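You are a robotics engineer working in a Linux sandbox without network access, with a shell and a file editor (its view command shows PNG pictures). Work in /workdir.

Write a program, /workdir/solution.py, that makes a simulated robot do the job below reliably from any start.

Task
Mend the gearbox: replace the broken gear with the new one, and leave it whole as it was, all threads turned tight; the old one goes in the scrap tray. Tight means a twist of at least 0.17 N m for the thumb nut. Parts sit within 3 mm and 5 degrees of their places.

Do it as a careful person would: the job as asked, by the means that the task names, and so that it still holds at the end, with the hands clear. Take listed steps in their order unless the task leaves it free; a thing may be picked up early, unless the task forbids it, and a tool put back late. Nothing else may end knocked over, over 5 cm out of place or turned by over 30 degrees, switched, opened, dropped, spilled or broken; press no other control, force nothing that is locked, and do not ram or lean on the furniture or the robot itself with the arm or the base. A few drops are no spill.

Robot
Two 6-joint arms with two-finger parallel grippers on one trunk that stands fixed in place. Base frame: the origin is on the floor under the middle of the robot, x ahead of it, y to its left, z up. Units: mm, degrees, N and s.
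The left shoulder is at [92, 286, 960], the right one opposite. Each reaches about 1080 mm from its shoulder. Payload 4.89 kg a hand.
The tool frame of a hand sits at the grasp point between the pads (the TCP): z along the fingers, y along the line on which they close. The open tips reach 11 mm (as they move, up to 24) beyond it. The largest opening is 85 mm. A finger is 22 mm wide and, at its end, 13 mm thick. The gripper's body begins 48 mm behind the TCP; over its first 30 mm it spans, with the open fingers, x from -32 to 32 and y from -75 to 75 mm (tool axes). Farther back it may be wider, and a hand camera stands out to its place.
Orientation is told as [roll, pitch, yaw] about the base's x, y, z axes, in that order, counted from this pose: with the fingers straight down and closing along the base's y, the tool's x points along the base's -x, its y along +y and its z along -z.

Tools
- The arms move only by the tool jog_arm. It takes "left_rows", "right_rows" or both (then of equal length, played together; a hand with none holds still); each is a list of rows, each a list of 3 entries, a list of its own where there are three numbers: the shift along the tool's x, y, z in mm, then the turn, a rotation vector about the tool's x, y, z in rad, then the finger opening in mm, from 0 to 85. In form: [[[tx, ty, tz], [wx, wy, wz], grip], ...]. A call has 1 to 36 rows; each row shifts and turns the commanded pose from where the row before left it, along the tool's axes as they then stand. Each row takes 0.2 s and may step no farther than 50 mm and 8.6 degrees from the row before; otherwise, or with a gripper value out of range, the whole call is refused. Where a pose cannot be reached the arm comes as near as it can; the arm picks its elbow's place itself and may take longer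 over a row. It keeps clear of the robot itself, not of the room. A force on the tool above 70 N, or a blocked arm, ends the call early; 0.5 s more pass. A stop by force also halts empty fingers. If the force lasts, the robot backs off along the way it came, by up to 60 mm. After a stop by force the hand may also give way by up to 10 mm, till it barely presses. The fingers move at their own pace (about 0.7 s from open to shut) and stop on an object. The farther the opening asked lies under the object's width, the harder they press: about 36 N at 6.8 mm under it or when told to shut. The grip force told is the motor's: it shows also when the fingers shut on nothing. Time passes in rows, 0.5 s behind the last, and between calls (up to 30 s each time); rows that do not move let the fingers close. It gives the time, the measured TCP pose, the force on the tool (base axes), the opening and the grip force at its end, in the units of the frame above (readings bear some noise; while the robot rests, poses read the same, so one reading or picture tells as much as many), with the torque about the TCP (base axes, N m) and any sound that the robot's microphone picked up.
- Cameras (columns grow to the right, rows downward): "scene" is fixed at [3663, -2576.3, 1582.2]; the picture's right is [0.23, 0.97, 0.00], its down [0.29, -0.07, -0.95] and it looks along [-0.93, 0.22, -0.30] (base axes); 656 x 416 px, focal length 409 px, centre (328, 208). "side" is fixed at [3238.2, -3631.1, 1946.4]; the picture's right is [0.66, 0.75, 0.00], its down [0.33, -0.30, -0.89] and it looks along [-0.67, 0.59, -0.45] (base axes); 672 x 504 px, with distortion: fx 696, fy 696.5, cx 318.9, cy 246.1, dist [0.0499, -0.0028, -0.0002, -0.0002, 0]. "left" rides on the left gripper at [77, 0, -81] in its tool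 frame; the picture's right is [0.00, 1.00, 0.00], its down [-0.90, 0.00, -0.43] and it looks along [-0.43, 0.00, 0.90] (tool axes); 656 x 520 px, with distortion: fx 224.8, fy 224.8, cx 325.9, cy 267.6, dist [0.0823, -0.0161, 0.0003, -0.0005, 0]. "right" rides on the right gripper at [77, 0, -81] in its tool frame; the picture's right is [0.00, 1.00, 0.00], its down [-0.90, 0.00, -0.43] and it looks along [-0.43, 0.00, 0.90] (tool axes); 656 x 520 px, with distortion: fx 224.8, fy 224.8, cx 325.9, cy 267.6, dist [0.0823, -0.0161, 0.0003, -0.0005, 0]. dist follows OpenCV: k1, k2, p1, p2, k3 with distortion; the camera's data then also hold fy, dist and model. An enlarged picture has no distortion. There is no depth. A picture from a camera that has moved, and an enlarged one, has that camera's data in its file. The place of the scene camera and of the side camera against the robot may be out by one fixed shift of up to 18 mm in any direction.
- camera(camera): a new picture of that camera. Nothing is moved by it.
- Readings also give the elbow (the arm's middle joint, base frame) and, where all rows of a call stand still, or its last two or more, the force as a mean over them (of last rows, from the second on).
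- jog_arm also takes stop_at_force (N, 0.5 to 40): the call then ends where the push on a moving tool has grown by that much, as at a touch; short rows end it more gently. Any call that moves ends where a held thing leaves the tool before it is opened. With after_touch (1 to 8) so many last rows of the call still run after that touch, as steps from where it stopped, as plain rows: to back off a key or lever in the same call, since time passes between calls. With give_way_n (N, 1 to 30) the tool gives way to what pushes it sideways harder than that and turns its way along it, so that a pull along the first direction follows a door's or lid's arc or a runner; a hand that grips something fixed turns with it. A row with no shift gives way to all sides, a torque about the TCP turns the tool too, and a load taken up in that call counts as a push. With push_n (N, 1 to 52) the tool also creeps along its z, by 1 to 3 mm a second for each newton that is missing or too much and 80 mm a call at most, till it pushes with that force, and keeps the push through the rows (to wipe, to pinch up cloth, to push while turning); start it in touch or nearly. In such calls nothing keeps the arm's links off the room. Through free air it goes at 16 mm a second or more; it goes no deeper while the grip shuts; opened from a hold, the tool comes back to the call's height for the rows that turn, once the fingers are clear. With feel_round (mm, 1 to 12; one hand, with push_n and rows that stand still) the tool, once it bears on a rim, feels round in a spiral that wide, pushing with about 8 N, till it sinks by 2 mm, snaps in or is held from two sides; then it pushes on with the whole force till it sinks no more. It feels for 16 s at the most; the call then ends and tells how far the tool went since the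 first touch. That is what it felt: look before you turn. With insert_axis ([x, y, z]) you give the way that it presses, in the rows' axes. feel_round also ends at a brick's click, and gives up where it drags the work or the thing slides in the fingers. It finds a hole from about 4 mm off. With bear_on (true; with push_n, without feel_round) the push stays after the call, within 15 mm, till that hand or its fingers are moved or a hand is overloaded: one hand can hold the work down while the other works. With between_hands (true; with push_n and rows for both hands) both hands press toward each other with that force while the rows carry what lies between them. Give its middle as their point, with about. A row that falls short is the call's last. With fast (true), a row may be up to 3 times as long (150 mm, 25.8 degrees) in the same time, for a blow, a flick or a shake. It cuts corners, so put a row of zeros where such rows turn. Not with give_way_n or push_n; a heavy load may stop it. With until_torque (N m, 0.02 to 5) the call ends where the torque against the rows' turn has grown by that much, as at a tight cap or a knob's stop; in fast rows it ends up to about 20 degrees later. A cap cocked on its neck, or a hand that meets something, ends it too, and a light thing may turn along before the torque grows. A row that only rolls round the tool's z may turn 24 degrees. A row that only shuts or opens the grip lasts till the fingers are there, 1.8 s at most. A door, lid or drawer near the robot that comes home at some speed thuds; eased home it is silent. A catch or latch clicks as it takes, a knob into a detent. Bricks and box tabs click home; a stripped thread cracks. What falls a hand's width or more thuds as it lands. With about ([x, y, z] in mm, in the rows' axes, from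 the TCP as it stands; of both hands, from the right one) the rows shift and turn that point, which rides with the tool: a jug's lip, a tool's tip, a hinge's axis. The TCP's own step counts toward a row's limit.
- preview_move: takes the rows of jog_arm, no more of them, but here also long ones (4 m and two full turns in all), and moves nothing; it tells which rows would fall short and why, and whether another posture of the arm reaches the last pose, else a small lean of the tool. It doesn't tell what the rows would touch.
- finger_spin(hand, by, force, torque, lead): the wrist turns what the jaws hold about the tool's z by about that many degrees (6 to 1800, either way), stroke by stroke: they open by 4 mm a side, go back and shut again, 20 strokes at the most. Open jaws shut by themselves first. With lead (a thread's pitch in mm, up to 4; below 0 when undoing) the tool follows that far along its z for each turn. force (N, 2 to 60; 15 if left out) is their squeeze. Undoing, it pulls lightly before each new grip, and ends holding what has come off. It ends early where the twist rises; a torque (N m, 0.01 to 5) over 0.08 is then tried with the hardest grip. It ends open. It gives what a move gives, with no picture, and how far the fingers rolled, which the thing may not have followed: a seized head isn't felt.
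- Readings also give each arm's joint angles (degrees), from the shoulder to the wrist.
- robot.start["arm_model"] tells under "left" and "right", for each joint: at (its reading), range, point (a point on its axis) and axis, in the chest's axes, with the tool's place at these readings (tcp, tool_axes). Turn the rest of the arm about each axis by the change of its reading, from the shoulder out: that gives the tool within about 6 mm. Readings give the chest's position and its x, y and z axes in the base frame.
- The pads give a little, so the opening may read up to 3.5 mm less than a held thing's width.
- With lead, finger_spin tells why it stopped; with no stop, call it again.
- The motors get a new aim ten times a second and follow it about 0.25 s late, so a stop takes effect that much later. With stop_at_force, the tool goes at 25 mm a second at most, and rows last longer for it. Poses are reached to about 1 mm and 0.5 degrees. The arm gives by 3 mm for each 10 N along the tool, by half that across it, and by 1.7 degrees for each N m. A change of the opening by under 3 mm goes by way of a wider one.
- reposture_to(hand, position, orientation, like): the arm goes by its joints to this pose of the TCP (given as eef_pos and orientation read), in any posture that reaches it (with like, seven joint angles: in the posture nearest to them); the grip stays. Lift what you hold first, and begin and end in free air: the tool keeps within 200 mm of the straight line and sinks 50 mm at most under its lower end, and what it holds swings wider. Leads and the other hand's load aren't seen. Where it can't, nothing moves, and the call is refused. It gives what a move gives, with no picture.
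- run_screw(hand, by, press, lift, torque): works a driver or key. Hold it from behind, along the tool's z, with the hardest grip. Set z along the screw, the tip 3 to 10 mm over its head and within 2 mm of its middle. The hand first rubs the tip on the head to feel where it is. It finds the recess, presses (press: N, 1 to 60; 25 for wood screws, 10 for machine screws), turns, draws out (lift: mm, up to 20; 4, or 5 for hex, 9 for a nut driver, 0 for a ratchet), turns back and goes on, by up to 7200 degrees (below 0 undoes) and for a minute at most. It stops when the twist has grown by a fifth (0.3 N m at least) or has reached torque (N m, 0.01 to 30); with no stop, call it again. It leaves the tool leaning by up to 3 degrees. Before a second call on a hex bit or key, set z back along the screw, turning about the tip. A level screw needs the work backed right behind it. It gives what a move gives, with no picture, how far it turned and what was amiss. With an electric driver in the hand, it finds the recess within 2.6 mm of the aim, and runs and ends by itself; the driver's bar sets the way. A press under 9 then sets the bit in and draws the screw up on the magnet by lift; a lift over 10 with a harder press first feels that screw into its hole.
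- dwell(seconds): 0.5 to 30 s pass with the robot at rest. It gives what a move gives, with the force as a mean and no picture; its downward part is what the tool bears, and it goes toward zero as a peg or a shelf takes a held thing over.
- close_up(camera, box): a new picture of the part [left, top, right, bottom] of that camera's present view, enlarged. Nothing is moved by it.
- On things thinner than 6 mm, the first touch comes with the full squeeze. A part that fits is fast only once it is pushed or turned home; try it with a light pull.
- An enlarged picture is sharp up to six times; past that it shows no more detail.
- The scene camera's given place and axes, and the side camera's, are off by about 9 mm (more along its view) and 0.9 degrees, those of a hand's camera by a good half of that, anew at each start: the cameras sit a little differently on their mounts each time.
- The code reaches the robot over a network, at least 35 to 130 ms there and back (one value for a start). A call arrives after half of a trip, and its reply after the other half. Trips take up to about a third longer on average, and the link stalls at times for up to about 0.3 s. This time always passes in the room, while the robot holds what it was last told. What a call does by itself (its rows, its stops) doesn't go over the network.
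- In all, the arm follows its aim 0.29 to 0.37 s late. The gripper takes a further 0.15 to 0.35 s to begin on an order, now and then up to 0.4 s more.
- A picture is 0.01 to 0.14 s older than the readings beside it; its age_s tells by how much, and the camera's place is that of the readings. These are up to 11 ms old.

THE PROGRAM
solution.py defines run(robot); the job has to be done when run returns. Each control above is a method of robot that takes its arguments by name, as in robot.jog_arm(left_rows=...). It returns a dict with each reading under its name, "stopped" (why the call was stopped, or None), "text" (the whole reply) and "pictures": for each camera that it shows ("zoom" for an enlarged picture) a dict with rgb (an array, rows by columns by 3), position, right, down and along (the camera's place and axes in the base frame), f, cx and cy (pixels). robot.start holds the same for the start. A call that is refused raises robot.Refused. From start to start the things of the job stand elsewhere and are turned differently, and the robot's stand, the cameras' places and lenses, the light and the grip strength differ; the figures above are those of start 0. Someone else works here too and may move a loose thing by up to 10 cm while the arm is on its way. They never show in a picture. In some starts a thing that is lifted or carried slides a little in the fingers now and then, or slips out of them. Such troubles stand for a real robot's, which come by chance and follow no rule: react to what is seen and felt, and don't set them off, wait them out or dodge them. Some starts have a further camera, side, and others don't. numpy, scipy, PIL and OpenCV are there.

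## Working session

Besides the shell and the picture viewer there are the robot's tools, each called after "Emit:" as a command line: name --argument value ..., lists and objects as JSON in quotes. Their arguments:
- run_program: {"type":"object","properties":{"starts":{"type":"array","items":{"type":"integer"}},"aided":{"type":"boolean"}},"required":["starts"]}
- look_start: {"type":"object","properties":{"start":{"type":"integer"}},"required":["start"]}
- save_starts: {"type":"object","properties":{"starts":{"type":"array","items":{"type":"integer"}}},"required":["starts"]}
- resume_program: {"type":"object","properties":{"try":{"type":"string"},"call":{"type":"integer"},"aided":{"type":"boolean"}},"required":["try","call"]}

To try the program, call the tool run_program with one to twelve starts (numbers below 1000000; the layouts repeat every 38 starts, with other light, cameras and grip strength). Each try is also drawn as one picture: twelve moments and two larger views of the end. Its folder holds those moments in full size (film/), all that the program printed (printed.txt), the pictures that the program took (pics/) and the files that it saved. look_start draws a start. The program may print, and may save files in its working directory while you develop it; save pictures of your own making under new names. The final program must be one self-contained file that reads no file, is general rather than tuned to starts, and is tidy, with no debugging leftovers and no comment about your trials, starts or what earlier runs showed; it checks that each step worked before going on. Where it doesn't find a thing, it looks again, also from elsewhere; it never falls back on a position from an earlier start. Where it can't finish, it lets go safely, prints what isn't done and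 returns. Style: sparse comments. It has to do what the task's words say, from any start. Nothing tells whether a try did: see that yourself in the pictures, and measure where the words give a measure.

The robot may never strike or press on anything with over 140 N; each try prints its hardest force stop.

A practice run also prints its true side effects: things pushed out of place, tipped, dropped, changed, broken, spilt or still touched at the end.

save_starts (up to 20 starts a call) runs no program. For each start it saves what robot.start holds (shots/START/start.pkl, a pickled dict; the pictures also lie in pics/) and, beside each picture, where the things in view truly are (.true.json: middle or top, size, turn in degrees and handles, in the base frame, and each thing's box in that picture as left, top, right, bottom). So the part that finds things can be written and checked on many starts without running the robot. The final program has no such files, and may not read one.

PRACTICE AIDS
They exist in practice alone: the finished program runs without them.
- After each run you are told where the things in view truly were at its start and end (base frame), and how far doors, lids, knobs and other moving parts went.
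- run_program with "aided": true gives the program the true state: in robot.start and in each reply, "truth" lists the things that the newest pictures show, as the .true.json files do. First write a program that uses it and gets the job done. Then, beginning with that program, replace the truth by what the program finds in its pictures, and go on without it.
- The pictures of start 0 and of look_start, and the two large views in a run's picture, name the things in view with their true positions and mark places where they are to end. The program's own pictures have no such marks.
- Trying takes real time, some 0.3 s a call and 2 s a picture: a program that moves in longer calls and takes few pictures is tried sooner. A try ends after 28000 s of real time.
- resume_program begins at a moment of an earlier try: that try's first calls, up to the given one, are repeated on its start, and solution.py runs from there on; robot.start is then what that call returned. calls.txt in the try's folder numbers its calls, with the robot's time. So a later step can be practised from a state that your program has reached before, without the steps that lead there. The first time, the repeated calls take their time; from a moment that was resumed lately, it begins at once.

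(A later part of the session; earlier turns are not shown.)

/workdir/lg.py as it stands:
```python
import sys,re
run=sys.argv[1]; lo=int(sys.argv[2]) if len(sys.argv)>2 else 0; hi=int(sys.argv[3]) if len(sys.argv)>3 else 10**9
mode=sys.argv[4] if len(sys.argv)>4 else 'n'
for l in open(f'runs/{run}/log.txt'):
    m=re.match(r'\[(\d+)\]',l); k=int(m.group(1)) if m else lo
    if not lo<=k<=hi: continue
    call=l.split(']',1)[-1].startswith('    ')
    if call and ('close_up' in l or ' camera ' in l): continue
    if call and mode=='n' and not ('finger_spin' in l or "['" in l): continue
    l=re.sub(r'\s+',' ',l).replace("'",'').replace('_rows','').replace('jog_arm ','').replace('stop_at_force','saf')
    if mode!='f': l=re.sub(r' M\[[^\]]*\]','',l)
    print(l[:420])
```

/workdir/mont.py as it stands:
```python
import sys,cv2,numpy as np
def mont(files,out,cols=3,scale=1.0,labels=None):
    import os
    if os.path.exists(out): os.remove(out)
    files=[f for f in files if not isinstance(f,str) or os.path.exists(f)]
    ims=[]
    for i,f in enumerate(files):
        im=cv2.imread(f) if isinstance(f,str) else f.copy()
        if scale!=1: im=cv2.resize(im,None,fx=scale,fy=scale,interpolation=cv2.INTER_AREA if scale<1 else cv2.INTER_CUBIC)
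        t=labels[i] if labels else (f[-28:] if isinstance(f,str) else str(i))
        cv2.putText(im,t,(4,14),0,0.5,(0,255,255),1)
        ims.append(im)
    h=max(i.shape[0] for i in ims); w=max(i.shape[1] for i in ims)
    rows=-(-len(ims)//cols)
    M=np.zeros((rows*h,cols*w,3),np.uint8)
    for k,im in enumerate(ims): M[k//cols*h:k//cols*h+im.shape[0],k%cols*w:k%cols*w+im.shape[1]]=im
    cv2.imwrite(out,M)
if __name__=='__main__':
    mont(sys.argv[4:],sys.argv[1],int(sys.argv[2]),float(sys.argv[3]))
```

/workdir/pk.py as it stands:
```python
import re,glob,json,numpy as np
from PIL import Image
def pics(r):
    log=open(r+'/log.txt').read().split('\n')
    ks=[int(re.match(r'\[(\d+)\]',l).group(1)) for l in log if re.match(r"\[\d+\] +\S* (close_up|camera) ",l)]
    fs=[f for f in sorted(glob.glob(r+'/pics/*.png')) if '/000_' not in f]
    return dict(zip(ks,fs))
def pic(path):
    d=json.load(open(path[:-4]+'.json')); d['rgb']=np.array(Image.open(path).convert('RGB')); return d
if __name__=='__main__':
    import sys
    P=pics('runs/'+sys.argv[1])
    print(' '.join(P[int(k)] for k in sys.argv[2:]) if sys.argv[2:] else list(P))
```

Emit:
run_program --starts '[64,65,66,67,68,69,70,71,72,73,74,75]'

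```text
start 64: the program ran to its end; ended at 1047 s after 168 calls; force stops 0; side effects: none; picture: runs/025_start64/film.png
truly, at the start (base frame, mm): small gear middle [840.0, -114.0, 842.0], turned -72.0 degrees; small gear middle [840.0, -187.0, 842.0], turned -72.0 degrees; new gear middle [710.0, -152.0, 747.0], turned 1.0 degrees; gear cover middle [840.0, -150.0, 860.0], turned -90.0 degrees; thumb nut middle [840.0, -82.0, 862.0], turned -90.0 degrees; thumb nut middle [840.0, -218.0, 862.0], turned -90.0 degrees; broken gear middle [840.0, -150.0, 842.0], turned -90.0 degrees; scrap top [765.0, 125.0, 744.0], turned -92.0 degrees; scrap tray middle [765.0, 125.0, 754.0], turned -92.0 degrees
truly, at the end (base frame, mm): small gear middle [840.0, -114.0, 842.0], turned -72.0 degrees; small gear middle [840.0, -187.0, 842.0], turned -72.0 degrees; new gear middle [840.0, -150.0, 842.0], turned 64.0 degrees; gear cover middle [840.0, -150.0, 860.0], turned -90.0 degrees; thumb nut middle [840.0, -82.0, 862.0], turned -112.0 degrees; thumb nut middle [840.0, -218.0, 862.0], turned -84.0 degrees; broken gear middle [767.0, 126.0, 751.0], turned -180.0 degrees; scrap top [765.0, 125.0, 744.0], turned -92.0 degrees
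The gearbox is mended.

start 65: the program ran to its end; ended at 1230 s after 242 calls; force stops 0; side effects: none; picture: runs/025_start65/film.png
truly, at the start (base frame, mm): small gear middle [790.0, 36.0, 842.0], turned -72.0 degrees; small gear middle [790.0, -37.0, 842.0], turned -72.0 degrees; new gear middle [838.0, -144.0, 747.0], turned 94.0 degrees; gear cover middle [790.0, 0.0, 860.0], turned -90.0 degrees; thumb nut middle [790.0, 68.0, 862.0], turned -90.0 degrees; thumb nut middle [790.0, -68.0, 862.0], turned -90.0 degrees; broken gear middle [790.0, 0.0, 842.0], turned -90.0 degrees; scrap top [865.0, 261.0, 744.0], turned -105.0 degrees; orange ball middle [832.0, -340.0, 765.0], turned -152.0 degrees; ball dish middle [832.0, -340.0, 749.0], turned -55.0 degrees
truly, at the end (base frame, mm): small gear middle [790.0, 36.0, 842.0], turned -72.0 degrees; small gear middle [790.0, -37.0, 842.0], turned -72.0 degrees; new gear middle [790.0, 0.0, 842.0], turned 91.0 degrees; gear cover middle [790.0, -1.0, 860.0], turned -90.0 degrees; thumb nut middle [790.0, 68.0, 862.0], turned 178.0 degrees; thumb nut middle [790.0, -68.0, 862.0], turned -85.0 degrees; broken gear middle [867.0, 260.0, 751.0], turned 0.0 degrees; scrap top [865.0, 261.0, 744.0], turned -105.0 degrees
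Mishap: the thumb nut slipped out of the fingers
Mishap: the thumb nut was not taken: the fingers met something
Mishap: the thumb nut was not taken: the fingers met something
The gearbox is mended.

start 66: the program ran to its end; ended at 1058 s after 168 calls; force stops 0; side effects: none; picture: runs/025_start66/film.png
truly, at the start (base frame, mm): small gear middle [840.0, 86.0, 842.0], turned -72.0 degrees; small gear middle [840.0, 13.0, 842.0], turned -72.0 degrees; new gear middle [700.0, 216.0, 747.0], turned 100.0 degrees; gear cover middle [840.0, 50.0, 860.0], turned -90.0 degrees; thumb nut middle [840.0, 118.0, 862.0], turned -90.0 degrees; thumb nut middle [840.0, -18.0, 862.0], turned -90.0 degrees; broken gear middle [840.0, 50.0, 842.0], turned -90.0 degrees; scrap top [1019.0, 275.0, 744.0], turned -112.0 degrees
truly, at the end (base frame, mm): small gear middle [840.0, 86.0, 842.0], turned -72.0 degrees; small gear middle [840.0, 13.0, 842.0], turned -72.0 degrees; new gear middle [840.0, 50.0, 842.0], turned 12.0 degrees; gear cover middle [840.0, 50.0, 860.0], turned -90.0 degrees; thumb nut middle [840.0, 118.0, 862.0], turned -117.0 degrees; thumb nut middle [840.0, -18.0, 862.0], turned -61.0 degrees; broken gear middle [1021.0, 273.0, 751.0], turned -17.0 degrees; scrap top [1018.0, 275.0, 744.0], turned -112.0 degrees
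The gearbox is mended.

start 67: the program ran to its end; ended at 1173 s after 206 calls; force stops 0; side effects: none; picture: runs/025_start67/film.png
truly, at the start (base frame, mm): new gear middle [654.0, -197.0, 747.0], turned 71.0 degrees; gear cover middle [790.0, 50.0, 860.0], turned -90.0 degrees; thumb nut middle [790.0, 118.0, 862.0], turned -90.0 degrees; thumb nut middle [790.0, -18.0, 862.0], turned -90.0 degrees; scrap top [804.0, 357.0, 744.0], turned -91.0 degrees
truly, at the end (base frame, mm): small gear middle [790.0, 86.0, 842.0], turned -72.0 degrees; small gear middle [790.0, 13.0, 842.0], turned -72.0 degrees; new gear middle [790.0, 50.0, 842.0], turned 143.0 degrees; gear cover middle [791.0, 50.0, 860.0], turned -90.0 degrees; thumb nut middle [790.0, 118.0, 862.0], turned -95.0 degrees; thumb nut middle [790.0, -18.0, 862.0], turned -121.0 degrees; broken gear middle [807.0, 357.0, 751.0], turned -125.0 degrees; scrap top [804.0, 357.0, 744.0], turned -91.0 degrees
The gearbox is mended.

start 68: the program ran to its end; ended at 1089 s after 173 calls; force stops 0; side effects: none; picture: runs/025_start68/film.png
truly, at the start (base frame, mm): small gear middle [840.0, -14.0, 842.0], turned -72.0 degrees; small gear middle [840.0, -87.0, 842.0], turned -72.0 degrees; new gear middle [777.0, -190.0, 747.0], turned 64.0 degrees; gear cover middle [840.0, -50.0, 860.0], turned -90.0 degrees; thumb nut middle [840.0, 18.0, 862.0], turned -90.0 degrees; thumb nut middle [840.0, -118.0, 862.0], turned -90.0 degrees; broken gear middle [840.0, -50.0, 842.0], turned -90.0 degrees; scrap top [813.0, 129.0, 744.0], turned -59.0 degrees
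truly, at the end (base frame, mm): small gear middle [840.0, -14.0, 842.0], turned -73.0 degrees; small gear middle [840.0, -87.0, 842.0], turned -73.0 degrees; new gear middle [840.0, -50.0, 842.0], turned 94.0 degrees; gear cover middle [839.0, -50.0, 860.0], turned -90.0 degrees; thumb nut middle [840.0, 18.0, 862.0], turned 59.0 degrees; thumb nut middle [840.0, -118.0, 862.0], turned -132.0 degrees; broken gear middle [813.0, 129.0, 751.0], turned -120.0 degrees; scrap top [813.0, 129.0, 744.0], turned -59.0 degrees
The gearbox is mended.

start 69: the program ran to its end; ended at 1052 s after 175 calls; force stops 0; side effects: none; picture: runs/025_start69/film.png
truly, at the start (base frame, mm): small gear middle [790.0, 36.0, 842.0], turned -72.0 degrees; small gear middle [790.0, -37.0, 842.0], turned -72.0 degrees; new gear middle [737.0, -206.0, 747.0], turned 40.0 degrees; gear cover middle [790.0, 0.0, 860.0], turned -90.0 degrees; thumb nut middle [790.0, 68.0, 862.0], turned -90.0 degrees; thumb nut middle [790.0, -68.0, 862.0], turned -90.0 degrees; broken gear middle [790.0, 0.0, 842.0], turned -90.0 degrees; scrap top [777.0, 215.0, 744.0], turned -87.0 degrees; orange ball middle [939.0, -333.0, 765.0], turned 134.0 degrees; ball dish middle [939.0, -333.0, 749.0], turned -129.0 degrees; scrap tray middle [777.0, 215.0, 754.0], turned -87.0 degrees
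truly, at the end (base frame, mm): small gear middle [790.0, 36.0, 842.0], turned -72.0 degrees; small gear middle [790.0, -37.0, 842.0], turned -72.0 degrees; new gear middle [790.0, 0.0, 842.0], turned 115.0 degrees; gear cover middle [791.0, 0.0, 860.0], turned -90.0 degrees; thumb nut middle [790.0, 68.0, 862.0], turned -120.0 degrees; thumb nut middle [790.0, -68.0, 862.0], turned -167.0 degrees; broken gear middle [778.0, 215.0, 751.0], turned -150.0 degrees; scrap top [777.0, 215.0, 744.0], turned -87.0 degrees
The gearbox is mended.

start 70: the program ran to its end; ended at 1036 s after 175 calls; force stops 0; side effects: none; picture: runs/025_start70/film.png
truly, at the start (base frame, mm): small gear middle [790.0, -64.0, 842.0], turned -72.0 degrees; small gear middle [790.0, -137.0, 842.0], turned -72.0 degrees; new gear middle [718.0, -139.0, 747.0], turned 124.0 degrees; gear cover middle [790.0, -100.0, 860.0], turned -90.0 degrees; thumb nut middle [790.0, -32.0, 862.0], turned -90.0 degrees; thumb nut middle [790.0, -168.0, 862.0], turned -90.0 degrees; broken gear middle [790.0, -100.0, 842.0], turned -90.0 degrees; scrap top [735.0, 126.0, 744.0], turned -107.0 degrees; scrap tray middle [735.0, 126.0, 754.0], turned -107.0 degrees
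truly, at the end (base frame, mm): small gear middle [790.0, -64.0, 842.0], turned -72.0 degrees; small gear middle [790.0, -137.0, 842.0], turned -72.0 degrees; new gear middle [790.0, -100.0, 842.0], turned -140.0 degrees; gear cover middle [789.0, -100.0, 860.0], turned -90.0 degrees; thumb nut middle [790.0, -32.0, 862.0], turned -119.0 degrees; thumb nut middle [790.0, -168.0, 862.0], turned -116.0 degrees; broken gear middle [736.0, 125.0, 751.0], turned 179.0 degrees; scrap top [735.0, 126.0, 744.0], turned -107.0 degrees
The gearbox is mended.

start 71: the program ran to its end; ended at 1069 s after 177 calls; force stops 0; side effects: none; picture: runs/025_start71/film.png
truly, at the start (base frame, mm): small gear middle [840.0, -37.0, 842.0], turned -72.0 degrees; new gear middle [823.0, -204.0, 747.0], turned -150.0 degrees; gear cover middle [840.0, 0.0, 860.0], turned -90.0 degrees; thumb nut middle [840.0, -68.0, 862.0], turned -90.0 degrees; broken gear middle [840.0, 0.0, 842.0], turned -90.0 degrees; scrap top [792.0, 190.0, 744.0], turned -104.0 degrees; scrap tray middle [792.0, 190.0, 754.0], turned -104.0 degrees
truly, at the end (base frame, mm): small gear middle [840.0, 37.0, 842.0], turned -72.0 degrees; small gear middle [840.0, -37.0, 842.0], turned -72.0 degrees; new gear middle [840.0, 0.0, 842.0], turned -64.0 degrees; gear cover middle [840.0, 1.0, 860.0], turned -90.0 degrees; thumb nut middle [840.0, 68.0, 862.0], turned -122.0 degrees; thumb nut middle [840.0, -68.0, 862.0], turned -121.0 degrees; broken gear middle [793.0, 187.0, 751.0], turned 151.0 degrees; scrap top [792.0, 190.0, 744.0], turned -104.0 degrees
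The gearbox is mended.

start 72: the program ran to its end; ended at 1057 s after 174 calls; force stops 0; side effects: none; picture: runs/025_start72/film.png
truly, at the start (base frame, mm): small gear middle [790.0, 37.0, 842.0], turned -72.0 degrees; small gear middle [790.0, -37.0, 842.0], turned -72.0 degrees; new gear middle [856.0, -195.0, 747.0], turned 158.0 degrees; gear cover middle [790.0, 0.0, 860.0], turned -90.0 degrees; thumb nut middle [790.0, 68.0, 862.0], turned -90.0 degrees; thumb nut middle [790.0, -68.0, 862.0], turned -90.0 degrees; broken gear middle [790.0, 0.0, 842.0], turned -90.0 degrees; scrap top [801.0, 307.0, 744.0], turned -96.0 degrees; scrap tray middle [801.0, 307.0, 754.0], turned -96.0 degrees
truly, at the end (base frame, mm): small gear middle [790.0, 37.0, 842.0], turned -72.0 degrees; small gear middle [790.0, -37.0, 842.0], turned -71.0 degrees; new gear middle [790.0, 0.0, 842.0], turned -116.0 degrees; gear cover middle [790.0, 0.0, 860.0], turned -90.0 degrees; thumb nut middle [790.0, 68.0, 862.0], turned -177.0 degrees; thumb nut middle [790.0, -68.0, 862.0], turned -91.0 degrees; broken gear middle [794.0, 301.0, 751.0], turned -154.0 degrees; scrap top [801.0, 307.0, 744.0], turned -96.0 degrees
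The gearbox is mended.

start 73: the program ran to its end; ended at 1076 s after 173 calls; force stops 0; side effects: none; picture: runs/025_start73/film.png
truly, at the start (base frame, mm): small gear middle [790.0, -14.0, 842.0], turned -72.0 degrees; small gear middle [790.0, -87.0, 842.0], turned -72.0 degrees; new gear middle [693.0, -297.0, 747.0], turned -89.0 degrees; gear cover middle [790.0, -50.0, 860.0], turned -90.0 degrees; thumb nut middle [790.0, 18.0, 862.0], turned -90.0 degrees; thumb nut middle [790.0, -118.0, 862.0], turned -90.0 degrees; broken gear middle [790.0, -50.0, 842.0], turned -90.0 degrees; scrap top [808.0, 206.0, 744.0], turned -107.0 degrees
truly, at the end (base frame, mm): small gear middle [790.0, -14.0, 842.0], turned -72.0 degrees; small gear middle [790.0, -87.0, 842.0], turned -72.0 degrees; new gear middle [790.0, -50.0, 842.0], turned -13.0 degrees; gear cover middle [789.0, -51.0, 860.0], turned -90.0 degrees; thumb nut middle [790.0, 18.0, 862.0], turned -84.0 degrees; thumb nut middle [790.0, -118.0, 862.0], turned -119.0 degrees; broken gear middle [810.0, 206.0, 751.0], turned -30.0 degrees; scrap top [808.0, 206.0, 744.0], turned -107.0 degrees
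The gearbox is mended.

start 74: the program ran to its end; ended at 1069 s after 186 calls; force stops 0; side effects: none; picture: runs/025_start74/film.png
truly, at the start (base frame, mm): small gear middle [840.0, 86.0, 842.0], turned -72.0 degrees; small gear middle [840.0, 13.0, 842.0], turned -72.0 degrees; new gear middle [867.0, -95.0, 747.0], turned 17.0 degrees; gear cover middle [840.0, 50.0, 860.0], turned -90.0 degrees; thumb nut middle [840.0, 118.0, 862.0], turned -90.0 degrees; thumb nut middle [840.0, -18.0, 862.0], turned -90.0 degrees; broken gear middle [840.0, 50.0, 842.0], turned -90.0 degrees; scrap top [815.0, 256.0, 744.0], turned -102.0 degrees; scrap tray middle [815.0, 256.0, 754.0], turned -102.0 degrees
truly, at the end (base frame, mm): small gear middle [840.0, 86.0, 842.0], turned -72.0 degrees; small gear middle [840.0, 13.0, 842.0], turned -72.0 degrees; new gear middle [840.0, 50.0, 842.0], turned -115.0 degrees; gear cover middle [841.0, 50.0, 860.0], turned -90.0 degrees; thumb nut middle [840.0, 118.0, 862.0], turned 117.0 degrees; thumb nut middle [840.0, -18.0, 862.0], turned -85.0 degrees; broken gear middle [817.0, 257.0, 751.0], turned 0.0 degrees; scrap top [815.0, 256.0, 744.0], turned -102.0 degrees
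The gearbox is mended.

start 75: the program ran to its end; ended at 1122 s after 192 calls; force stops 0; side effects: none; picture: runs/025_start75/film.png
truly, at the start (base frame, mm): small gear middle [840.0, -13.0, 842.0], turned -72.0 degrees; small gear middle [840.0, -87.0, 842.0], turned -72.0 degrees; new gear middle [729.0, -47.0, 747.0], turned 155.0 degrees; gear cover middle [840.0, -50.0, 860.0], turned -90.0 degrees; thumb nut middle [840.0, 18.0, 862.0], turned -90.0 degrees; thumb nut middle [840.0, -118.0, 862.0], turned -90.0 degrees; broken gear middle [840.0, -50.0, 842.0], turned -90.0 degrees; scrap top [978.0, 199.0, 744.0], turned -87.0 degrees
truly, at the end (base frame, mm): small gear middle [840.0, -13.0, 842.0], turned -72.0 degrees; small gear middle [840.0, -87.0, 842.0], turned -72.0 degrees; new gear middle [840.0, -50.0, 842.0], turned -116.0 degrees; gear cover middle [840.0, -50.0, 860.0], turned -90.0 degrees; thumb nut middle [840.0, 18.0, 862.0], turned 0.0 degrees; thumb nut middle [840.0, -118.0, 862.0], turned -148.0 degrees; broken gear middle [981.0, 198.0, 751.0], turned 180.0 degrees; scrap top [979.0, 199.0, 744.0], turned -87.0 degrees
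The gearbox is mended.
```

```bash
cd /workdir && for r in runs/025_*; do echo "$r $(grep -h '\] rolled' $r/log.txt | awk '{print $3}' | xargs) torque-stops $(grep -c 'rose to the torque' $r/log.txt) | $(grep -h 'STEP' $r/log.txt | sed 's/ === STEP.*//' | xargs) | $(grep -h 'locate new gear' $r/log.txt | awk '{print $NF}' | xargs) | $(grep -h 'locate scrap' $r/log.txt | awk '{print $NF}' | xargs)"; done; python lr.py 025_start65 40 175 MISHAP,STEP,examined,grasp,parking,sighting,locate,inspect,spot
```

```text
runs/025_start64 2195.00 2185.00 torque-stops 2 | [39] [56] [72] [85] [99] [115] [129] [147] [165] | 0.92 0.97 | 0.81 0.81
runs/025_start65 2168.00 2183.00 torque-stops 2 | [38] [55] [79] [92] [107] [125] [139] [219] [239] | 0.93 0.96 | 0.81 0.74
runs/025_start66 2186.00 2176.00 torque-stops 2 | [37] [53] [70] [84] [98] [114] [128] [146] [165] | 0.86 0.91 | 0.72 0.75
runs/025_start67 2184.00 2184.00 torque-stops 2 | [38] [55] [72] [86] [131] [151] [166] [184] [203] | 0.94 0.98 | 0.81 0.82 0.92
runs/025_start68 2167.00 2228.00 torque-stops 2 | [39] [57] [74] [87] [101] [117] [131] [151] [170] | 0.98 0.99 | 0.88 0.69
runs/025_start69 2168.00 2188.00 torque-stops 2 | [38] [55] [72] [86] [101] [119] [134] [153] [172] | 0.88 0.90 | 0.83 0.72
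runs/025_start70 2170.00 2141.00 torque-stops 2 | [39] [55] [71] [84] [98] [114] [133] [153] [172] | 0.97 0.99 | 0.79 0.72
runs/025_start71 2169.00 2173.00 torque-stops 2 | [39] [56] [73] [86] [100] [121] [135] [155] [174] | 0.86 0.86 | 0.77 0.73
runs/025_start72 2178.00 2178.00 torque-stops 2 | [38] [55] [72] [86] [101] [119] [134] [152] [171] | 0.93 0.97 | 0.84 0.93
runs/025_start73 2185.00 2196.00 torque-stops 2 | [39] [56] [73] [86] [101] [118] [132] [151] [170] | 0.92 0.97 | 0.80 0.79
runs/025_start74 2180.00 2180.00 torque-stops 2 | [38] [55] [72] [86] [100] [132] [146] [164] [183] | 0.98 1.00 0.98 | 0.77 0.82
runs/025_start75 2178.00 2183.00 torque-stops 2 | [39] [57] [74] [87] [119] [137] [151] [170] [189] | 0.93 0.95 | 0.78 0.76 0.76
[48] parking thumb nut [759.9 164.9 766.1 -89.9 -0. 1. ] 332.3 tilt 0.6 fall 0.0 
[50] inspect thumb nut [ -0.6 -1.0 -26.4 ] [-0.3 -1.2 14.2] was [ -0.4 0. -26.5 ] 0.9 
[55] === STEP 1 
[55] grasp thumb nut right [790.4 -68.6 881.1 15.0 0. 0. ] cost -29.9 spare 98.8 24.5 True 
[65] parking thumb nut [ 760.1 -164.9 766.1 60.0 0.5 0.8] 332.7 tilt 0.5 fall -0.0 
[67] inspect thumb nut [ -0.3 0.4 -27.7] [ 0.7 0.7 -13.8] was [ 0.3 0. -26.5 ] 0.9 
[69] MISHAP the thumb nut slipped out of the fingers 
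[73] sighting thumb nut [ 762.7 -164.4 739.6 ] 0.0 
[79] examined thumb nut bench [ 763.23 -164.35 748. ] axis [-0.02 0.02 1. ] 1.56 -20.40 sunk 1.38 
[79] === STEP 2 
[79] grasp cover right [790.4 -0.6 879.6 0.0 0. 0. ] cost -26.9 spare 67.8 16 True 
[85] parking cover [670.3 -14.9 769.4 0.1 0. 0. ] 456.1 tilt 0.2 fall 0.0 
[87] inspect cover [ -0.3 0.6 -29.0] [-0.1 0.3 0. ] was [ -0.3 0. -29.5 ] 0.9 
[92] === STEP 3 
[92] grasp broken gear left [790.4 -0.6 865.4 -89.9 0. 0. ] cost -26.5 spare 70.1 16 True 
[101] locate scrap tray [867.9 260.0 739.5] 75.2 blob [-13.2 -1.2 0.0] was [-1.9 1.2 0.0] 0.7 
[107] === STEP 4 
[109] grasp new gear right [ 837.9 -143.9 770.8 90.0 0. 0. ] cost -21.7 spare 100.5 16 True 
[112] locate new gear [ 838.2 -144.5 740.5] -8.7 blob [-0.0 -0.3 -0.9] was [-0.3 0.5 -0.9] 0.9 
[119] inspect new gear [ 0.3 0.3 -31.1] [-0.5 -0.5 -0.0] was [ -0.2 0. -31.6 ] 0.8 
[125] === STEP 5 
[125] grasp cover right [670.5 -15.9 768.6 0.0 0. 0. ] cost -26.7 spare 195.2 16 True 
[127] locate cover [670.2 -16.5 739.0] -89.8 blob [1.9 0.1 0.5] was [0.2 0.5 0.5] 1.0 
[134] inspect cover [ 0.6 0.6 -29.6] [-0.1 0.1 -0.2 ] was [ 0.2 0. -29.4 ] 0.9 
[139] === STEP 6 
[139] grasp thumb nut left [760.0 164.3 766.1 -44.9 0. 0. ] cost -23.9 spare 182.0 24.5 True 
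[144] sighting thumb nut [811.2 125.5 739.6 ] 0.0 
[150] examined thumb nut bench [811.13 124.43 748. ] axis [-0.02 0.04 1. ] 2.66 -26.49 sunk 1.81 
[150] grasp thumb nut left [ 811.1 124.4 766.1 -134.9 0. 0. ] cost 390.9 spare 119.3 24.5 True 
[152] locate thumb nut [811.9 125.6 740.8] -34.2 blob [ 0.0 -0.1 -1.2] was [-0.8 -1.2 -1.2] 0.8 
[154] MISHAP the thumb nut was not taken: the fingers met something 
[158] sighting thumb nut [811.4 125.8 739.6 ] 0.0 
[164] examined thumb nut bench [811.42 124.37 748. ] axis [-0.05 0.03 1. ] 3.40 -16.46 sunk 1.90 
[164] grasp thumb nut left [811.4 124.3 766.1 -89.9 0. 0. ] cost 401.6 spare 119.0 24.5 True 
[166] locate thumb nut [811.0 125.9 740.9] -4.2 blob [ 0.2 -0.4 -1.3] was [ 0.3 -1.6 -1.3] 0.9 
[168] MISHAP the thumb nut was not taken: the fingers met something 
[172] sighting thumb nut [811.4 125.5 739.6 ] 0.0 
```

```bash
cd /workdir && for s in 67 74 75; do echo == $s; python lr.py 025_start$s 0 300 MISHAP,STEP,examined,sighting,locate,inspect,spot,inserting,seat | cut -c1-170; done
```

```text
== 67
[35] locate scrap tray [803.9 356.6 738.9] 88.8 blob [-1.5 -0.9 0.3] was [2.3 1.9 0.3] 0.8 
[38] locate new gear [ 652.4 -197.3 742.5] -6.6 blob [ 0.6 0.2 -3.3] was [ 0.4 1.6 -3.3] 0.9 
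[38] === STEP 0 
[50] inspect thumb nut [ -1.8 0.4 -29.1 ] [ 0.7 -0.4 -16.2] was [ 0.2 0. -26.5 ] 0.9 
[55] === STEP 1 
[67] inspect thumb nut [ -1.0 -0.1 -28.8] [ 0.7 -1.6 15.6] was [ 0.0 0. -26.4 ] 0.9 
[72] === STEP 2 
[81] inspect cover [ -1.7 0.4 -30.5] [0.0 0.0 0.0] was [ -1.4 0. -30.3] 0.9 
[86] === STEP 3 
[95] inspect broken gear [ 0.4 -0.1 -30.9] [-0.0 -0.7 0.1 ] was [ 1.4 0. -31.5] 0.4 
[103] sighting scrap tray [801.9 356.9 739.2] 0.0 
[104] locate scrap tray [803.7 357.0 738.8] 88.8 blob [-1.6 -1.1 0.4] was [ 0.1 -0.4 0.4] 0.8 
[106] locate broken gear [682.8 -35.2 739.2] -149.9 blob [-0. -0. 0.] was [ 2.2 -39.8 0. ] 0.0 
[109] sighting broken gear [ 626.4 -112.3 739.2] 0.0 
[115] examined broken gear bench [ 626.17 -113.45 744.26] axis [ 0.03 -0. 1. ] 1.62 -176.20 sunk 1.34 
[118] locate broken gear [ 625.9 -112.1 739.9] -176.1 blob [-0.7 0.6 -0.7] was [ 0.2 -1.3 -0.7] 0.6 
[125] locate scrap tray [804.4 356.7 738.6 ] 88.8 blob [-11.8 0.4 0.6] was [-0.8 0.3 0.6] 0.9 
[131] === STEP 4 
[136] locate new gear [ 652.7 -197.3 740.3] -6.6 blob [-0.2 -0.0 -1.0] was [ 0.7 0.3 -1.0] 0.9 
[143] inspect new gear [ 0.0 -0.3 -31.1] [-0.0 -0.3 0.9] was [ -0.4 0. -31.3] 0.9 
[145] inserting new gear 15.6 [-1.3 0.3 15.6] [0.6 0.3 0.8] 
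[146] inserting new gear 15.6 [-1.8 0.2 15.6] [-0.4 -0.9 6.9] 
[147] inserting new gear 15.5 [-1.8 0.2 15.5] [0.3 1. 6. ] 
[151] seat new gear [-0.1 -0.8 1.4] 0.4 1.5 0.9 
[151] === STEP 5 
[154] locate cover [670.0 75.3 738.6] -90.6 blob [ 1.8 -0.1 0.6 ] was [-0.0 -0.0 0.6 ] 1.0 
[161] inspect cover [ 0.4 0.5 -30.1] [-0.0 -0.1 0.0] was [ 0.2 0. -29.7] 0.8 
[166] seat cover [ 0.3 0.3 -0.0] 0.1 -0.0 1.0 
[166] === STEP 6 
[168] locate thumb nut [759.1 209.7 740.1] -60.0 blob [ 0.0 0.2 -0.8] was [ 0.5 -0.4 -0.8] 0.9 
[175] inspect thumb nut [ 1.2 0.4 -24.6] [ 0.2 -1.3 0.3] was [ 1.3 0. -24.6] 0.9 
[184] seat thumb nut [-0.4 -0.2 0.6] 0.7 -4.9 0.9 
[184] === STEP 7 
[187] locate thumb nut [ 759.9 -104.4 740.0] 90.0 blob [ 0.3 0.1 -0.8] was [ 0.4 -0.2 -0.8] 0.9 
[194] inspect thumb nut [ 0.2 -0.3 -27.4] [-0.5 -0.8 0.1] was [ 0.8 0. -27.7] 0.8 
[203] seat thumb nut [ 0.5 -1.1 1.4] 0.9 -1.4 0.9 
[203] === STEP 8 
== 74
[35] locate scrap tray [815.8 256.5 739.3] 78.0 blob [-1.3 -0.5 0.3] was [-1.6 0.9 0.3] 0.7 
[38] locate new gear [866.2 -94.8 741.9] -8.4 blob [ 0.4 0.1 -2.3] was [-0.1 0.0 -2.3] 0.9 
[38] === STEP 0 
[50] inspect thumb nut [ -0.7 -0.2 -26.4] [-0.7 0.0 14.0] was [ -0.0 0. -26.4 ] 0.9 
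[55] === STEP 1 
[67] inspect thumb nut [ -0.3 0.4 -27.1] [ 0.6 0.6 -14.1] was [ 0.4 0. -26.5 ] 0.9 
[72] === STEP 2 
[81] inspect cover [ -0.0 -0.1 -28.6 ] [ 0.1 -0.2 -0.2] was [ 0.5 0. -29.0] 1.0 
[86] === STEP 3 
[94] locate scrap tray [817.0 256.1 739.5] 78.1 blob [-12.4 -2.0 0.1 ] was [-1.2 0.4 0.1 ] 0.8 
[100] === STEP 4 
[105] locate new gear [867.0 -94.5 739.9] -8.4 blob [-0.1 -0.5 -0.3] was [-0.1 0.0 -0.3] 1.0 
[112] inspect new gear [ -0.4 0.5 -31.9] [0.4 0.5 0.6] was [ 0.5 0. -31.9] 0.9 
[120] locate new gear [715.9 -89.6 740.8] -60.1 blob [-0.1 0.0 -1.2 ] was [ 0.2 0.1 -1.2 ] 0.9 
[127] inspect new gear [ -1.8 -0.1 -29.9] [-0.0 -0.3 1.2] was [ -1.6 0. -30.4] 0.9 
[132] seat new gear [0.4 1.1 1.5 ] 0.2 0.5 0.9 
[132] === STEP 5 
[134] locate cover [729.5 59.6 739.4] -89.9 blob [ 2.2 -0.0 0.2] was [-0.1 -0.0 0.2] 1.0 
[141] inspect cover [ 0.4 -0.1 -28.5] [ 0.1 -0.1 0.0] was [ 0.2 0. -28.6] 0.9 
[146] seat cover [0.4 0.2 0.1] 0.1 0.2 0.9 
[146] === STEP 6 
[148] locate thumb nut [909.2 194.6 740.6] -89.6 blob [ 0.4 0.4 -0.9] was [ 0.2 1.0 -0.9] 0.8 
[155] inspect thumb nut [ 1.4 -0.1 -25.1] [ 0.4 -1.0 0.8] was [ 1.8 0. -25.7] 0.9 
[164] seat thumb nut [-0.6 -0.7 1.1] 0.5 -2.4 0.9 
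[164] === STEP 7 
[167] locate thumb nut [ 789.9 -103.1 740.3] 60.0 blob [ 0.1 0.2 -0.7] was [-0.3 -0.5 -0.7] 0.9 
[174] inspect thumb nut [ -3.2 0.4 -25.1] [ 0.4 -0.2 -0.6 ] was [ -2.7 0. -25.5] 0.9 
[183] seat thumb nut [-0.4 -0.3 0.9] 0.4 5.1 0.9 
[183] === STEP 8 
== 75
[36] locate scrap tray [978.2 198.4 739.8] 92.7 blob [-0.3 -0.2 -0.3] was [ 3.9 4.0 -0.3] 0.7 
[39] locate new gear [727.9 -48.2 742.6 ] 0.4 blob [ 0.6 0.2 -3.1 ] was [ 0.4 1.1 -3.1 ] 0.9 
[39] === STEP 0 
[52] inspect thumb nut [ -1.0 0.1 -30.8] [-0.9 -0.9 14.0] was [ -0.1 0. -26.5 ] 0.9 
[57] === STEP 1 
[69] inspect thumb nut [ -0.2 -0.0 -26.6] [ 1.0 -0.1 -13.2] was [ 0.4 0. -26.4 ] 0.9 
[74] === STEP 2 
[82] inspect cover [ 1.1 -0.1 -28.8] [-0.0 -0.1 0.0] was [ 0.9 0. -29.3 ] 0.9 
[87] === STEP 3 
[95] inspect broken gear [ 0.0 0.6 -30.0] [ 2.7 -1.2 1.7] was [ 0.3 0. -31.4 ] 0.5 
[103] sighting scrap tray [977.9 199.5 739.5 ] 0.0 
[104] locate scrap tray [978.2 198.7 739.5] 92.7 blob [-0.3 0.1 -0.0] was [ 0.1 -0.3 -0.0] 0.7 
[106] locate broken gear [728.4 43.5 739.9 ] 177.9 blob [-1.3 0.1 -0.4 ] was [ 0.9 0.4 -0.4 ] 0.5 
[113] locate scrap tray [980.7 198.9 739.4] 92.6 blob [-13.6 3.9 0.0] was [-2.5 -0.2 0.0] 0.7 
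[119] === STEP 4 
[124] locate new gear [728.0 -47.8 740.5] 0.4 blob [-0.3 -0.0 -1.0] was [ 0.8 0.0 -1.0] 0.9 
[131] inspect new gear [ 0.3 -0.2 -30.1] [-0.3 -0.1 -0.2] was [ -0.1 0. -30.6] 0.8 
[133] inserting new gear 13.9 [ 0.5 -0.2 13.9] [-0.3 -3. 0.3] 
[137] seat new gear [ 0.1 -0.6 1.3] 0.4 0.2 0.9 
[137] === STEP 5 
[139] locate cover [ 926.5 -285.0 739.1] -89.9 blob [ 2.0 -0.1 0.3] was [-0.7 0.2 0.3] 1.0 
[146] inspect cover [ -0.1 -0.1 -31.0] [ 0.0 -0.0 -0.0] was [ -0.4 0. -31.1] 0.9 
[151] seat cover [ 0.5 0.0 -0.0] 0.1 0.0 0.9 
[151] === STEP 6 
[154] locate thumb nut [801.8 105.2 740.4] -90.1 blob [ 0.1 -0.2 -0.9] was [ 1.9 0.6 -0.9] 0.9 
[161] inspect thumb nut [ 0.3 0.1 -28.1] [-0.9 -1. 0.2] was [ 0.8 0. -28.5] 0.9 
[170] seat thumb nut [-0.6 0.0 1.2 ] 0.8 0.0 0.9 
[170] === STEP 7 
[173] locate thumb nut [ 743.9 -179.6 739.9] -59.6 blob [-0.1 0.0 -0.4] was [ 0.4 0.4 -0.4] 0.8 
[180] inspect thumb nut [ -0.6 -0.0 -26.7] [ 1.3 -0.8 -0.0] was [ -0.4 0. -27.4 ] 0.9 
[189] seat thumb nut [-0.2 -0.0 0.6] 0.4 2.2 0.9 
[189] === STEP 8 
```

```bash
cd /workdir && python lg.py 025_start65 150 156 f | cut -c1-300; python lg.py 025_start65 164 219 f | grep -v "silhouette\|anchor" | cut -c1-250; python mont.py v/a.jpg 3 0.7 $(python pk.py 025_start65 152 166 150)
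```

```text
[150] anchor thumb nut [811.28 125.59 744.6 ] [0.92 0.94 0.92] 
[150] silhouette [811.13 124.43 738.13] 2.66 9058.57 0.96 
[150] silhouette [806.07 127.64 753. ] 139.43 7760.40 0.94 
[150] anchor thumb nut [807.28 125.59 764.6 ] [0.36 0.78 0.56] 
[150] silhouette [809.89 124.4 740.16] 4.39 7369.01 0.87 
[150] silhouette [814.52 122.5 740.8 ] 33.35 6409.53 0.89 
[150] examined thumb nut bench [811.13 124.43 748. ] axis [-0.02 0.04 1. ] 2.66 -26.49 sunk 1.81 
[150] grasp thumb nut left [ 811.13 124.43 766.1 -134.96 0. 0. ] cost 390.99 spare 119.35 24.50 True 
[151] 703.70 {left: 34} l [811.3, 124.1, 814.3] [-0.2, -0.3, -135.0] F[0.0, 0.1, -0.3] M[0.03, 0.0, -0.02] w40.8 g0.1 
[152] locate thumb nut [811.98 125.66 740.84] -34.28 blob [ 0.02 -0.1 -1.23] was [-0.85 -1.24 -1.23] 0.86 
[153] 705.20 {left: 2} l [811.8, 125.1, 780.5] [-0.1, -0.1, -135.0] F[0.3, 0.3, -0.1] M[-0.03, 0.0, 0.0] w40.8 g0.0 
[154] 707.10 {left: 5, saf: 8} l [811.9, 124.5, 771.7] [0.2, -0.4, -135.1] F[-0.4, 1.2, 1.8] M[-0.15, 0.05, -0.03] w40.8 g0.0 ["stopped in row 5 (left hand): the force on the tool changed by as much as was asked; the commanded pose now lies on the rows line, as far along as the tool got"] 
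[154] MISHAP the thumb nut was not taken: the fingers met something 
[155] 708.20 {left: 2} l [811.8, 124.5, 771.7] [0.0, -0.3, -135.1] F[0.4, 0.5, 1.0] M[-0.04, 0.03, -0.02] w40.8 g0.0 
[156] 709.60 {left: 4} l [811.7, 125.4, 806.3] [0.0, -0.2, -135.1] F[0.3, -0.2, 0.1] M[0.01, 0.0, 0.03] w40.8 g0.1 
[164] examined thumb nut bench [811.42 124.37 748. ] axis [-0.05 0.03 1. ] 3.40 -16.46 sunk 1.90 
[164] grasp thumb nut left [811.42 124.37 766.1 -89.96 0. 0. ] cost 401.69 spare 119.06 24.50 True 
[165] 742.50 {left: 29} l [811.0, 124.2, 813.8] [0.0, 0.4, -89.8] F[-0.8, -0.6, 0.9] M[0.0, 0.0, -0.03] w40.2 g0.1 
[166] locate thumb nut [811.03 125.97 740.99] -4.29 blob [ 0.23 -0.46 -1.39] was [ 0.39 -1.6 -1.39] 0.92 
[167] 744.00 {left: 2} l [810.2, 126.3, 780.0] [0.0, 0.4, -89.8] F[-0.6, 0.3, -0.9] M[0.01, -0.02, 0.0] w40.2 g0.1 
[168] 745.80 {left: 5, saf: 8} l [812.0, 124.7, 771.8] [0.1, -0.1, -89.9] F[-0.2, -0.5, 2.1] M[-0.1, 0.04, -0.05] w40.2 g0.1 ["stopped in row 5 (left hand): the force on the tool changed by as much as was asked; the commanded pose now lies on the row
[168] MISHAP the thumb nut was not taken: the fingers met something 
[169] 746.90 {left: 2} l [811.9, 124.9, 771.9] [0.1, 0.0, -89.9] F[-0.4, 0.5, 1.4] M[-0.07, 0.04, 0.04] w40.2 g0.0 
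[170] 748.40 {left: 4} l [811.6, 125.3, 806.5] [0.2, 0.2, -89.9] F[0.5, 0.2, -0.6] M[0.03, 0.01, 0.02] w40.2 g0.1 
[171] 752.10 {left: 15} l [754.4, 146.7, 1067.1] [0.2, 0.5, -21.3] F[0.0, 0.7, -0.3] M[-0.01, -0.02, 0.0] w85.1 g0.0 
[172] sighting thumb nut [811.46 125.58 739.6 ] 0.00 
[173] 755.50 {left: 12} l [885.6, 260.3, 830.5] [0.4, 0.3, -21.3] F[-0.4, 0.1, 1.1] M[-0.03, 0.02, 0.05] w85.1 g0.1 
[175] 759.50 {left: 16} l [812.6, 128.3, 884.9] [0.4, -0.5, 68.7] F[0.7, -1.2, -0.8] M[0.0, -0.02, 0.01] w85.1 g0.1 
[177] 762.10 {left: 9} l [677.5, 202.4, 830.3] [0.4, -0.5, 68.8] F[0.4, -0.3, 0.0] M[0.0, -0.01, -0.02] w85.1 g0.0 
[178] examined thumb nut bench [811.22 124.53 748. ] axis [-0.05 0.03 1. ] 3.51 -23.65 sunk 1.88 
[178] grasp thumb nut left [809.44 136.42 766.09 -81.47 -1.78 11.87] cost 456.33 spare 149.48 24.50 False 
[179] 780.30 {left: 29} l [808.6, 136.8, 814.4] [-0.2, -11.6, -81.4] F[0.6, 0.2, -0.2] M[-0.01, 0.0, 0.03] w40.9 g0.1 
[180] locate thumb nut [810.85 126.21 740.83] -34.34 blob [ 0.24 0.51 -1.23] was [ 0.37 -1.68 -1.23] 0.89 
[181] 781.60 {left: 1} l [806.8, 149.4, 824.9] [-0.2, -11.6, -81.4] F[0.0, 0.0, 0.7] M[-0.03, 0.01, 0.0] w40.9 g0.0 
[182] 782.70 {left: 2} l [807.4, 142.7, 794.0] [-0.3, -11.6, -81.4] F[-0.3, -0.2, -0.4] M[0.0, -0.03, 0.02] w40.9 g0.0 
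[183] 785.40 {left: 10, saf: 8} l [809.4, 137.6, 765.5] [-0.2, -11.6, -81.4] F[0.1, 0.6, -0.5] M[0.02, -0.03, 0.0] w40.9 g0.0 
[184] 786.80 {left: 2} l [809.5, 137.6, 765.8] [-0.2, -11.6, -81.4] F[0.9, 0.2, 1.0] M[0.01, -0.01, -0.02] w24.4 g37.3 
[185] 788.10 {left: 3, saf: 20} l [809.5, 136.5, 775.6] [-0.2, -11.6, -81.4] F[-0.6, -0.1, 0.3] M[0.03, -0.02, -0.02] w24.4 g38.0 
[186] 789.60 {left: 4} l [808.5, 144.0, 810.6] [-0.2, -11.6, -81.4] F[1.0, -0.2, 0.7] M[0.01, -0.03, -0.01] w24.4 g37.8 
[186] parking thumb nut [ 763.73 177.06 765.77 -107.06 3.52 11.47] 337.68 tilt 0.45 fall 0.00 
[187] 792.30 {left: 7} l [764.1, 176.0, 826.2] [-0.6, -11.5, -106.7] F[-0.8, -1.3, 0.5] M[0.02, 0.01, 0.0] w24.4 g37.8 
[189] 793.70 {left: 3} l [762.9, 176.9, 780.0] [-0.5, -11.5, -106.7] F[-0.4, 0.1, -0.4] M[-0.01, 0.02, 0.0] w24.4 g38.0 
[190] 796.80 {left: 11, saf: 3} l [764.9, 177.1, 765.9] [-0.5, -11.5, -106.7] F[-0.1, -0.7, 0.5] M[-0.02, 0.0, 0.04] w24.4 g38.1 ["stopped in row 11 (left hand): the force on the tool changed by as much as was asked; the commanded pose now lies on th
[191] 798.30 {left: 2} l [764.9, 177.1, 765.9] [-0.5, -11.5, -106.7] F[0.3, 0.8, 0.9] M[0.06, 0.01, 0.0] w38.2 g0.1 
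[192] 799.80 {left: 4} l [766.7, 183.5, 800.2] [-0.5, -11.5, -106.7] F[-0.9, -0.3, -0.6] M[-0.02, 0.02, 0.04] w38.2 g0.0 
[193] 803.90 {left: 17} l [704.1, 183.8, 1065.5] [0.6, 0.3, -19.9] F[0.5, 0.3, -0.5] M[0.01, 0.0, -0.01] w85.3 g0.1 
[194] sighting thumb nut [761.34 166.74 739.6 ] 0.00 
[195] 807.50 {left: 12} l [833.5, 301.5, 829.5] [0.6, 0.3, -20.0] F[0.4, 0.2, 0.0] M[0.0, 0.0, -0.01] w85.3 g0.0 
[197] 811.60 {left: 16} l [695.4, -27.7, 885.2] [0.5, 0.3, -19.9] F[0.2, -0.2, -0.5] M[0.01, 0.0, 0.02] w85.3 g0.1 
[199] 814.40 {left: 10} l [764.7, 163.9, 883.2] [0.6, 0.3, -20.0] F[0.8, -0.2, -0.1] M[0.02, 0.04, 0.01] w85.3 g0.0 
[200] examined thumb nut bench [761.54 165.7 748. ] axis [-0.03 0. 1. ] 1.52 -9.31 sunk 1.08 
[200] grasp thumb nut left [761.54 165.7 766.1 -89.96 0. 0. ] cost -23.44 spare 181.10 24.50 True 
[201] 832.10 {left: 13} l [761.0, 165.0, 813.4] [-0.1, 0.7, -89.7] F[1.0, 0.9, 1.3] M[0.03, -0.01, 0.02] w40.3 g0.1 
[202] locate thumb nut [761.44 166.27 740.88] -29.15 blob [ 0.63 0.06 -1.27] was [ 0.09 -0.57 -1.27] 0.97 
[203] 833.60 {left: 2} l [760.4, 166.2, 779.9] [-0.1, 0.7, -89.7] F[0.2, 0.0, 0.5] M[-0.06, 0.01, 0.0] w40.3 g0.1 
[204] 835.30 {left: 5, saf: 8} l [761.3, 165.4, 765.6] [-0.1, 0.7, -89.7] F[0.9, -0.5, -0.2] M[0.03, 0.02, -0.02] w40.3 g0.0 
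[205] 837.00 {left: 2} l [761.6, 164.4, 765.7] [-0.1, 0.7, -89.7] F[0.7, -0.5, 0.4] M[0.0, 0.0, 0.01] w24.2 g37.9 
[206] 838.20 {left: 3, saf: 20} l [761.6, 166.3, 776.5] [-0.1, 0.7, -89.7] F[0.0, -0.5, -0.2] M[-0.03, 0.01, 0.0] w24.2 g37.8 
[207] 839.30 {left: 2} l [761.4, 166.4, 788.4] [-0.1, 0.7, -89.7] F[-0.3, 0.2, -0.2] M[-0.01, 0.0, 0.02] w24.2 g38.0 
[208] 844.10 {left: 20} l [791.9, 66.0, 905.2] [0.1, 1.1, -30.7] F[-0.2, -0.6, 0.0] M[0.0, 0.0, -0.02] w24.2 g38.3 
[209] inspect thumb nut [ -1.93 -0.94 -25.49] [ 0.29 -0.72 0.01] was [ -0.85 0. -26.11] 0.95 
[210] 846.40 {left: 6} l [794.1, 66.3, 894.7] [0.1, 1.8, -30.7] F[-0.3, 0.4, -0.3] M[-0.01, 0.02, 0.02] w24.2 g38.1 
[211] 848.90 {left: 13, saf: 8} l [794.2, 66.6, 891.9] [0.2, 1.6, -30.7] F[0.8, 0.1, 0.9] M[0.0, 0.0, -0.03] w24.2 g37.7 ["stopped in row 10 (left hand): the force on the tool changed by as much as was asked; the commanded pose now lies on the rows l
[211] inserting thumb nut 5.57 [ 1.04 -0.4 5.57] [0.8 0.1 0.9] 
[212] 851.60 {left: 10, push_n: 8, give_way_n: 1} l [791.8, 66.7, 886.8] [0.0, 1.9, -30.7] F[-2.4, -0.1, 3.0] M[0.04, 0.06, 0.04] w24.2 g37.7 
[212] inserted thumb nut 0.49 [-1.36 -0.3 0.47] [-2.4 -0.1 3. ] 
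[213] 853.50 {left: 2} l [791.7, 66.7, 886.9] [0.0, 1.8, -30.7] F[-0.9, -0.1, -0.1] M[0.01, -0.01, 0.0] w37.9 g0.1 
[214] 854.80 {left: 3} l [790.4, 67.8, 887.2] [-0.2, 0.4, -30.7] F[-0.4, 0.3, 0.0] M[0.0, -0.02, 0.0] w37.9 g0.0 
[215] 919.60 finger_spin {hand: left, by: 1800, lead: 1.0, force: 15, torque: 0.34} l [790.5, 67.7, 885.3] [-0.1, 0.7, -170.4] F[-0.3, -0.3, -0.5] M[-0.02, -0.04, -0.02] w37.1 g0.0 [fingers rolled: 1040.0, strokes: 7] 
[216] 982.30 finger_spin {hand: left, by: 1800, lead: 1.0, force: 15, torque: 0.34} l [790.1, 67.9, 883.5] [0.7, 0.3, -170.6] F[-0.8, 0.2, -0.3] M[-0.01, 0.0, -0.01] w37.1 g0.1 [fingers rolled: 900.0, strokes: 6] 
[217] 1027.30 finger_spin {hand: left, by: 1800, lead: 1.0, force: 15, torque: 0.34} l [790.2, 68.0, 883.3] [-0.6, -0.3, 55.1] F[-0.4, -0.6, 0.8] M[0.01, 0.01, -0.01] w36.1 g0.0 [fingers rolled: 228.0, strokes: 5, stopped: the twist at the wrist rose
[217] rolled 2168.00 
[218] 1029.80 {left: 9} l [789.7, 68.2, 933.4] [-0.6, -0.3, 55.1] F[0.1, -0.3, -0.2] M[-0.01, 0.02, -0.02] w38.3 g0.0 
[219] seat thumb nut [-0.47 -0.96 1.33] 1.14 -1.47 0.97 
[219] === STEP 7 
[219] grasp thumb nut right [ 763.23 -164.35 766.1 45.04 0. 0. ] cost -24.31 spare 179.02 24.50 True 
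```

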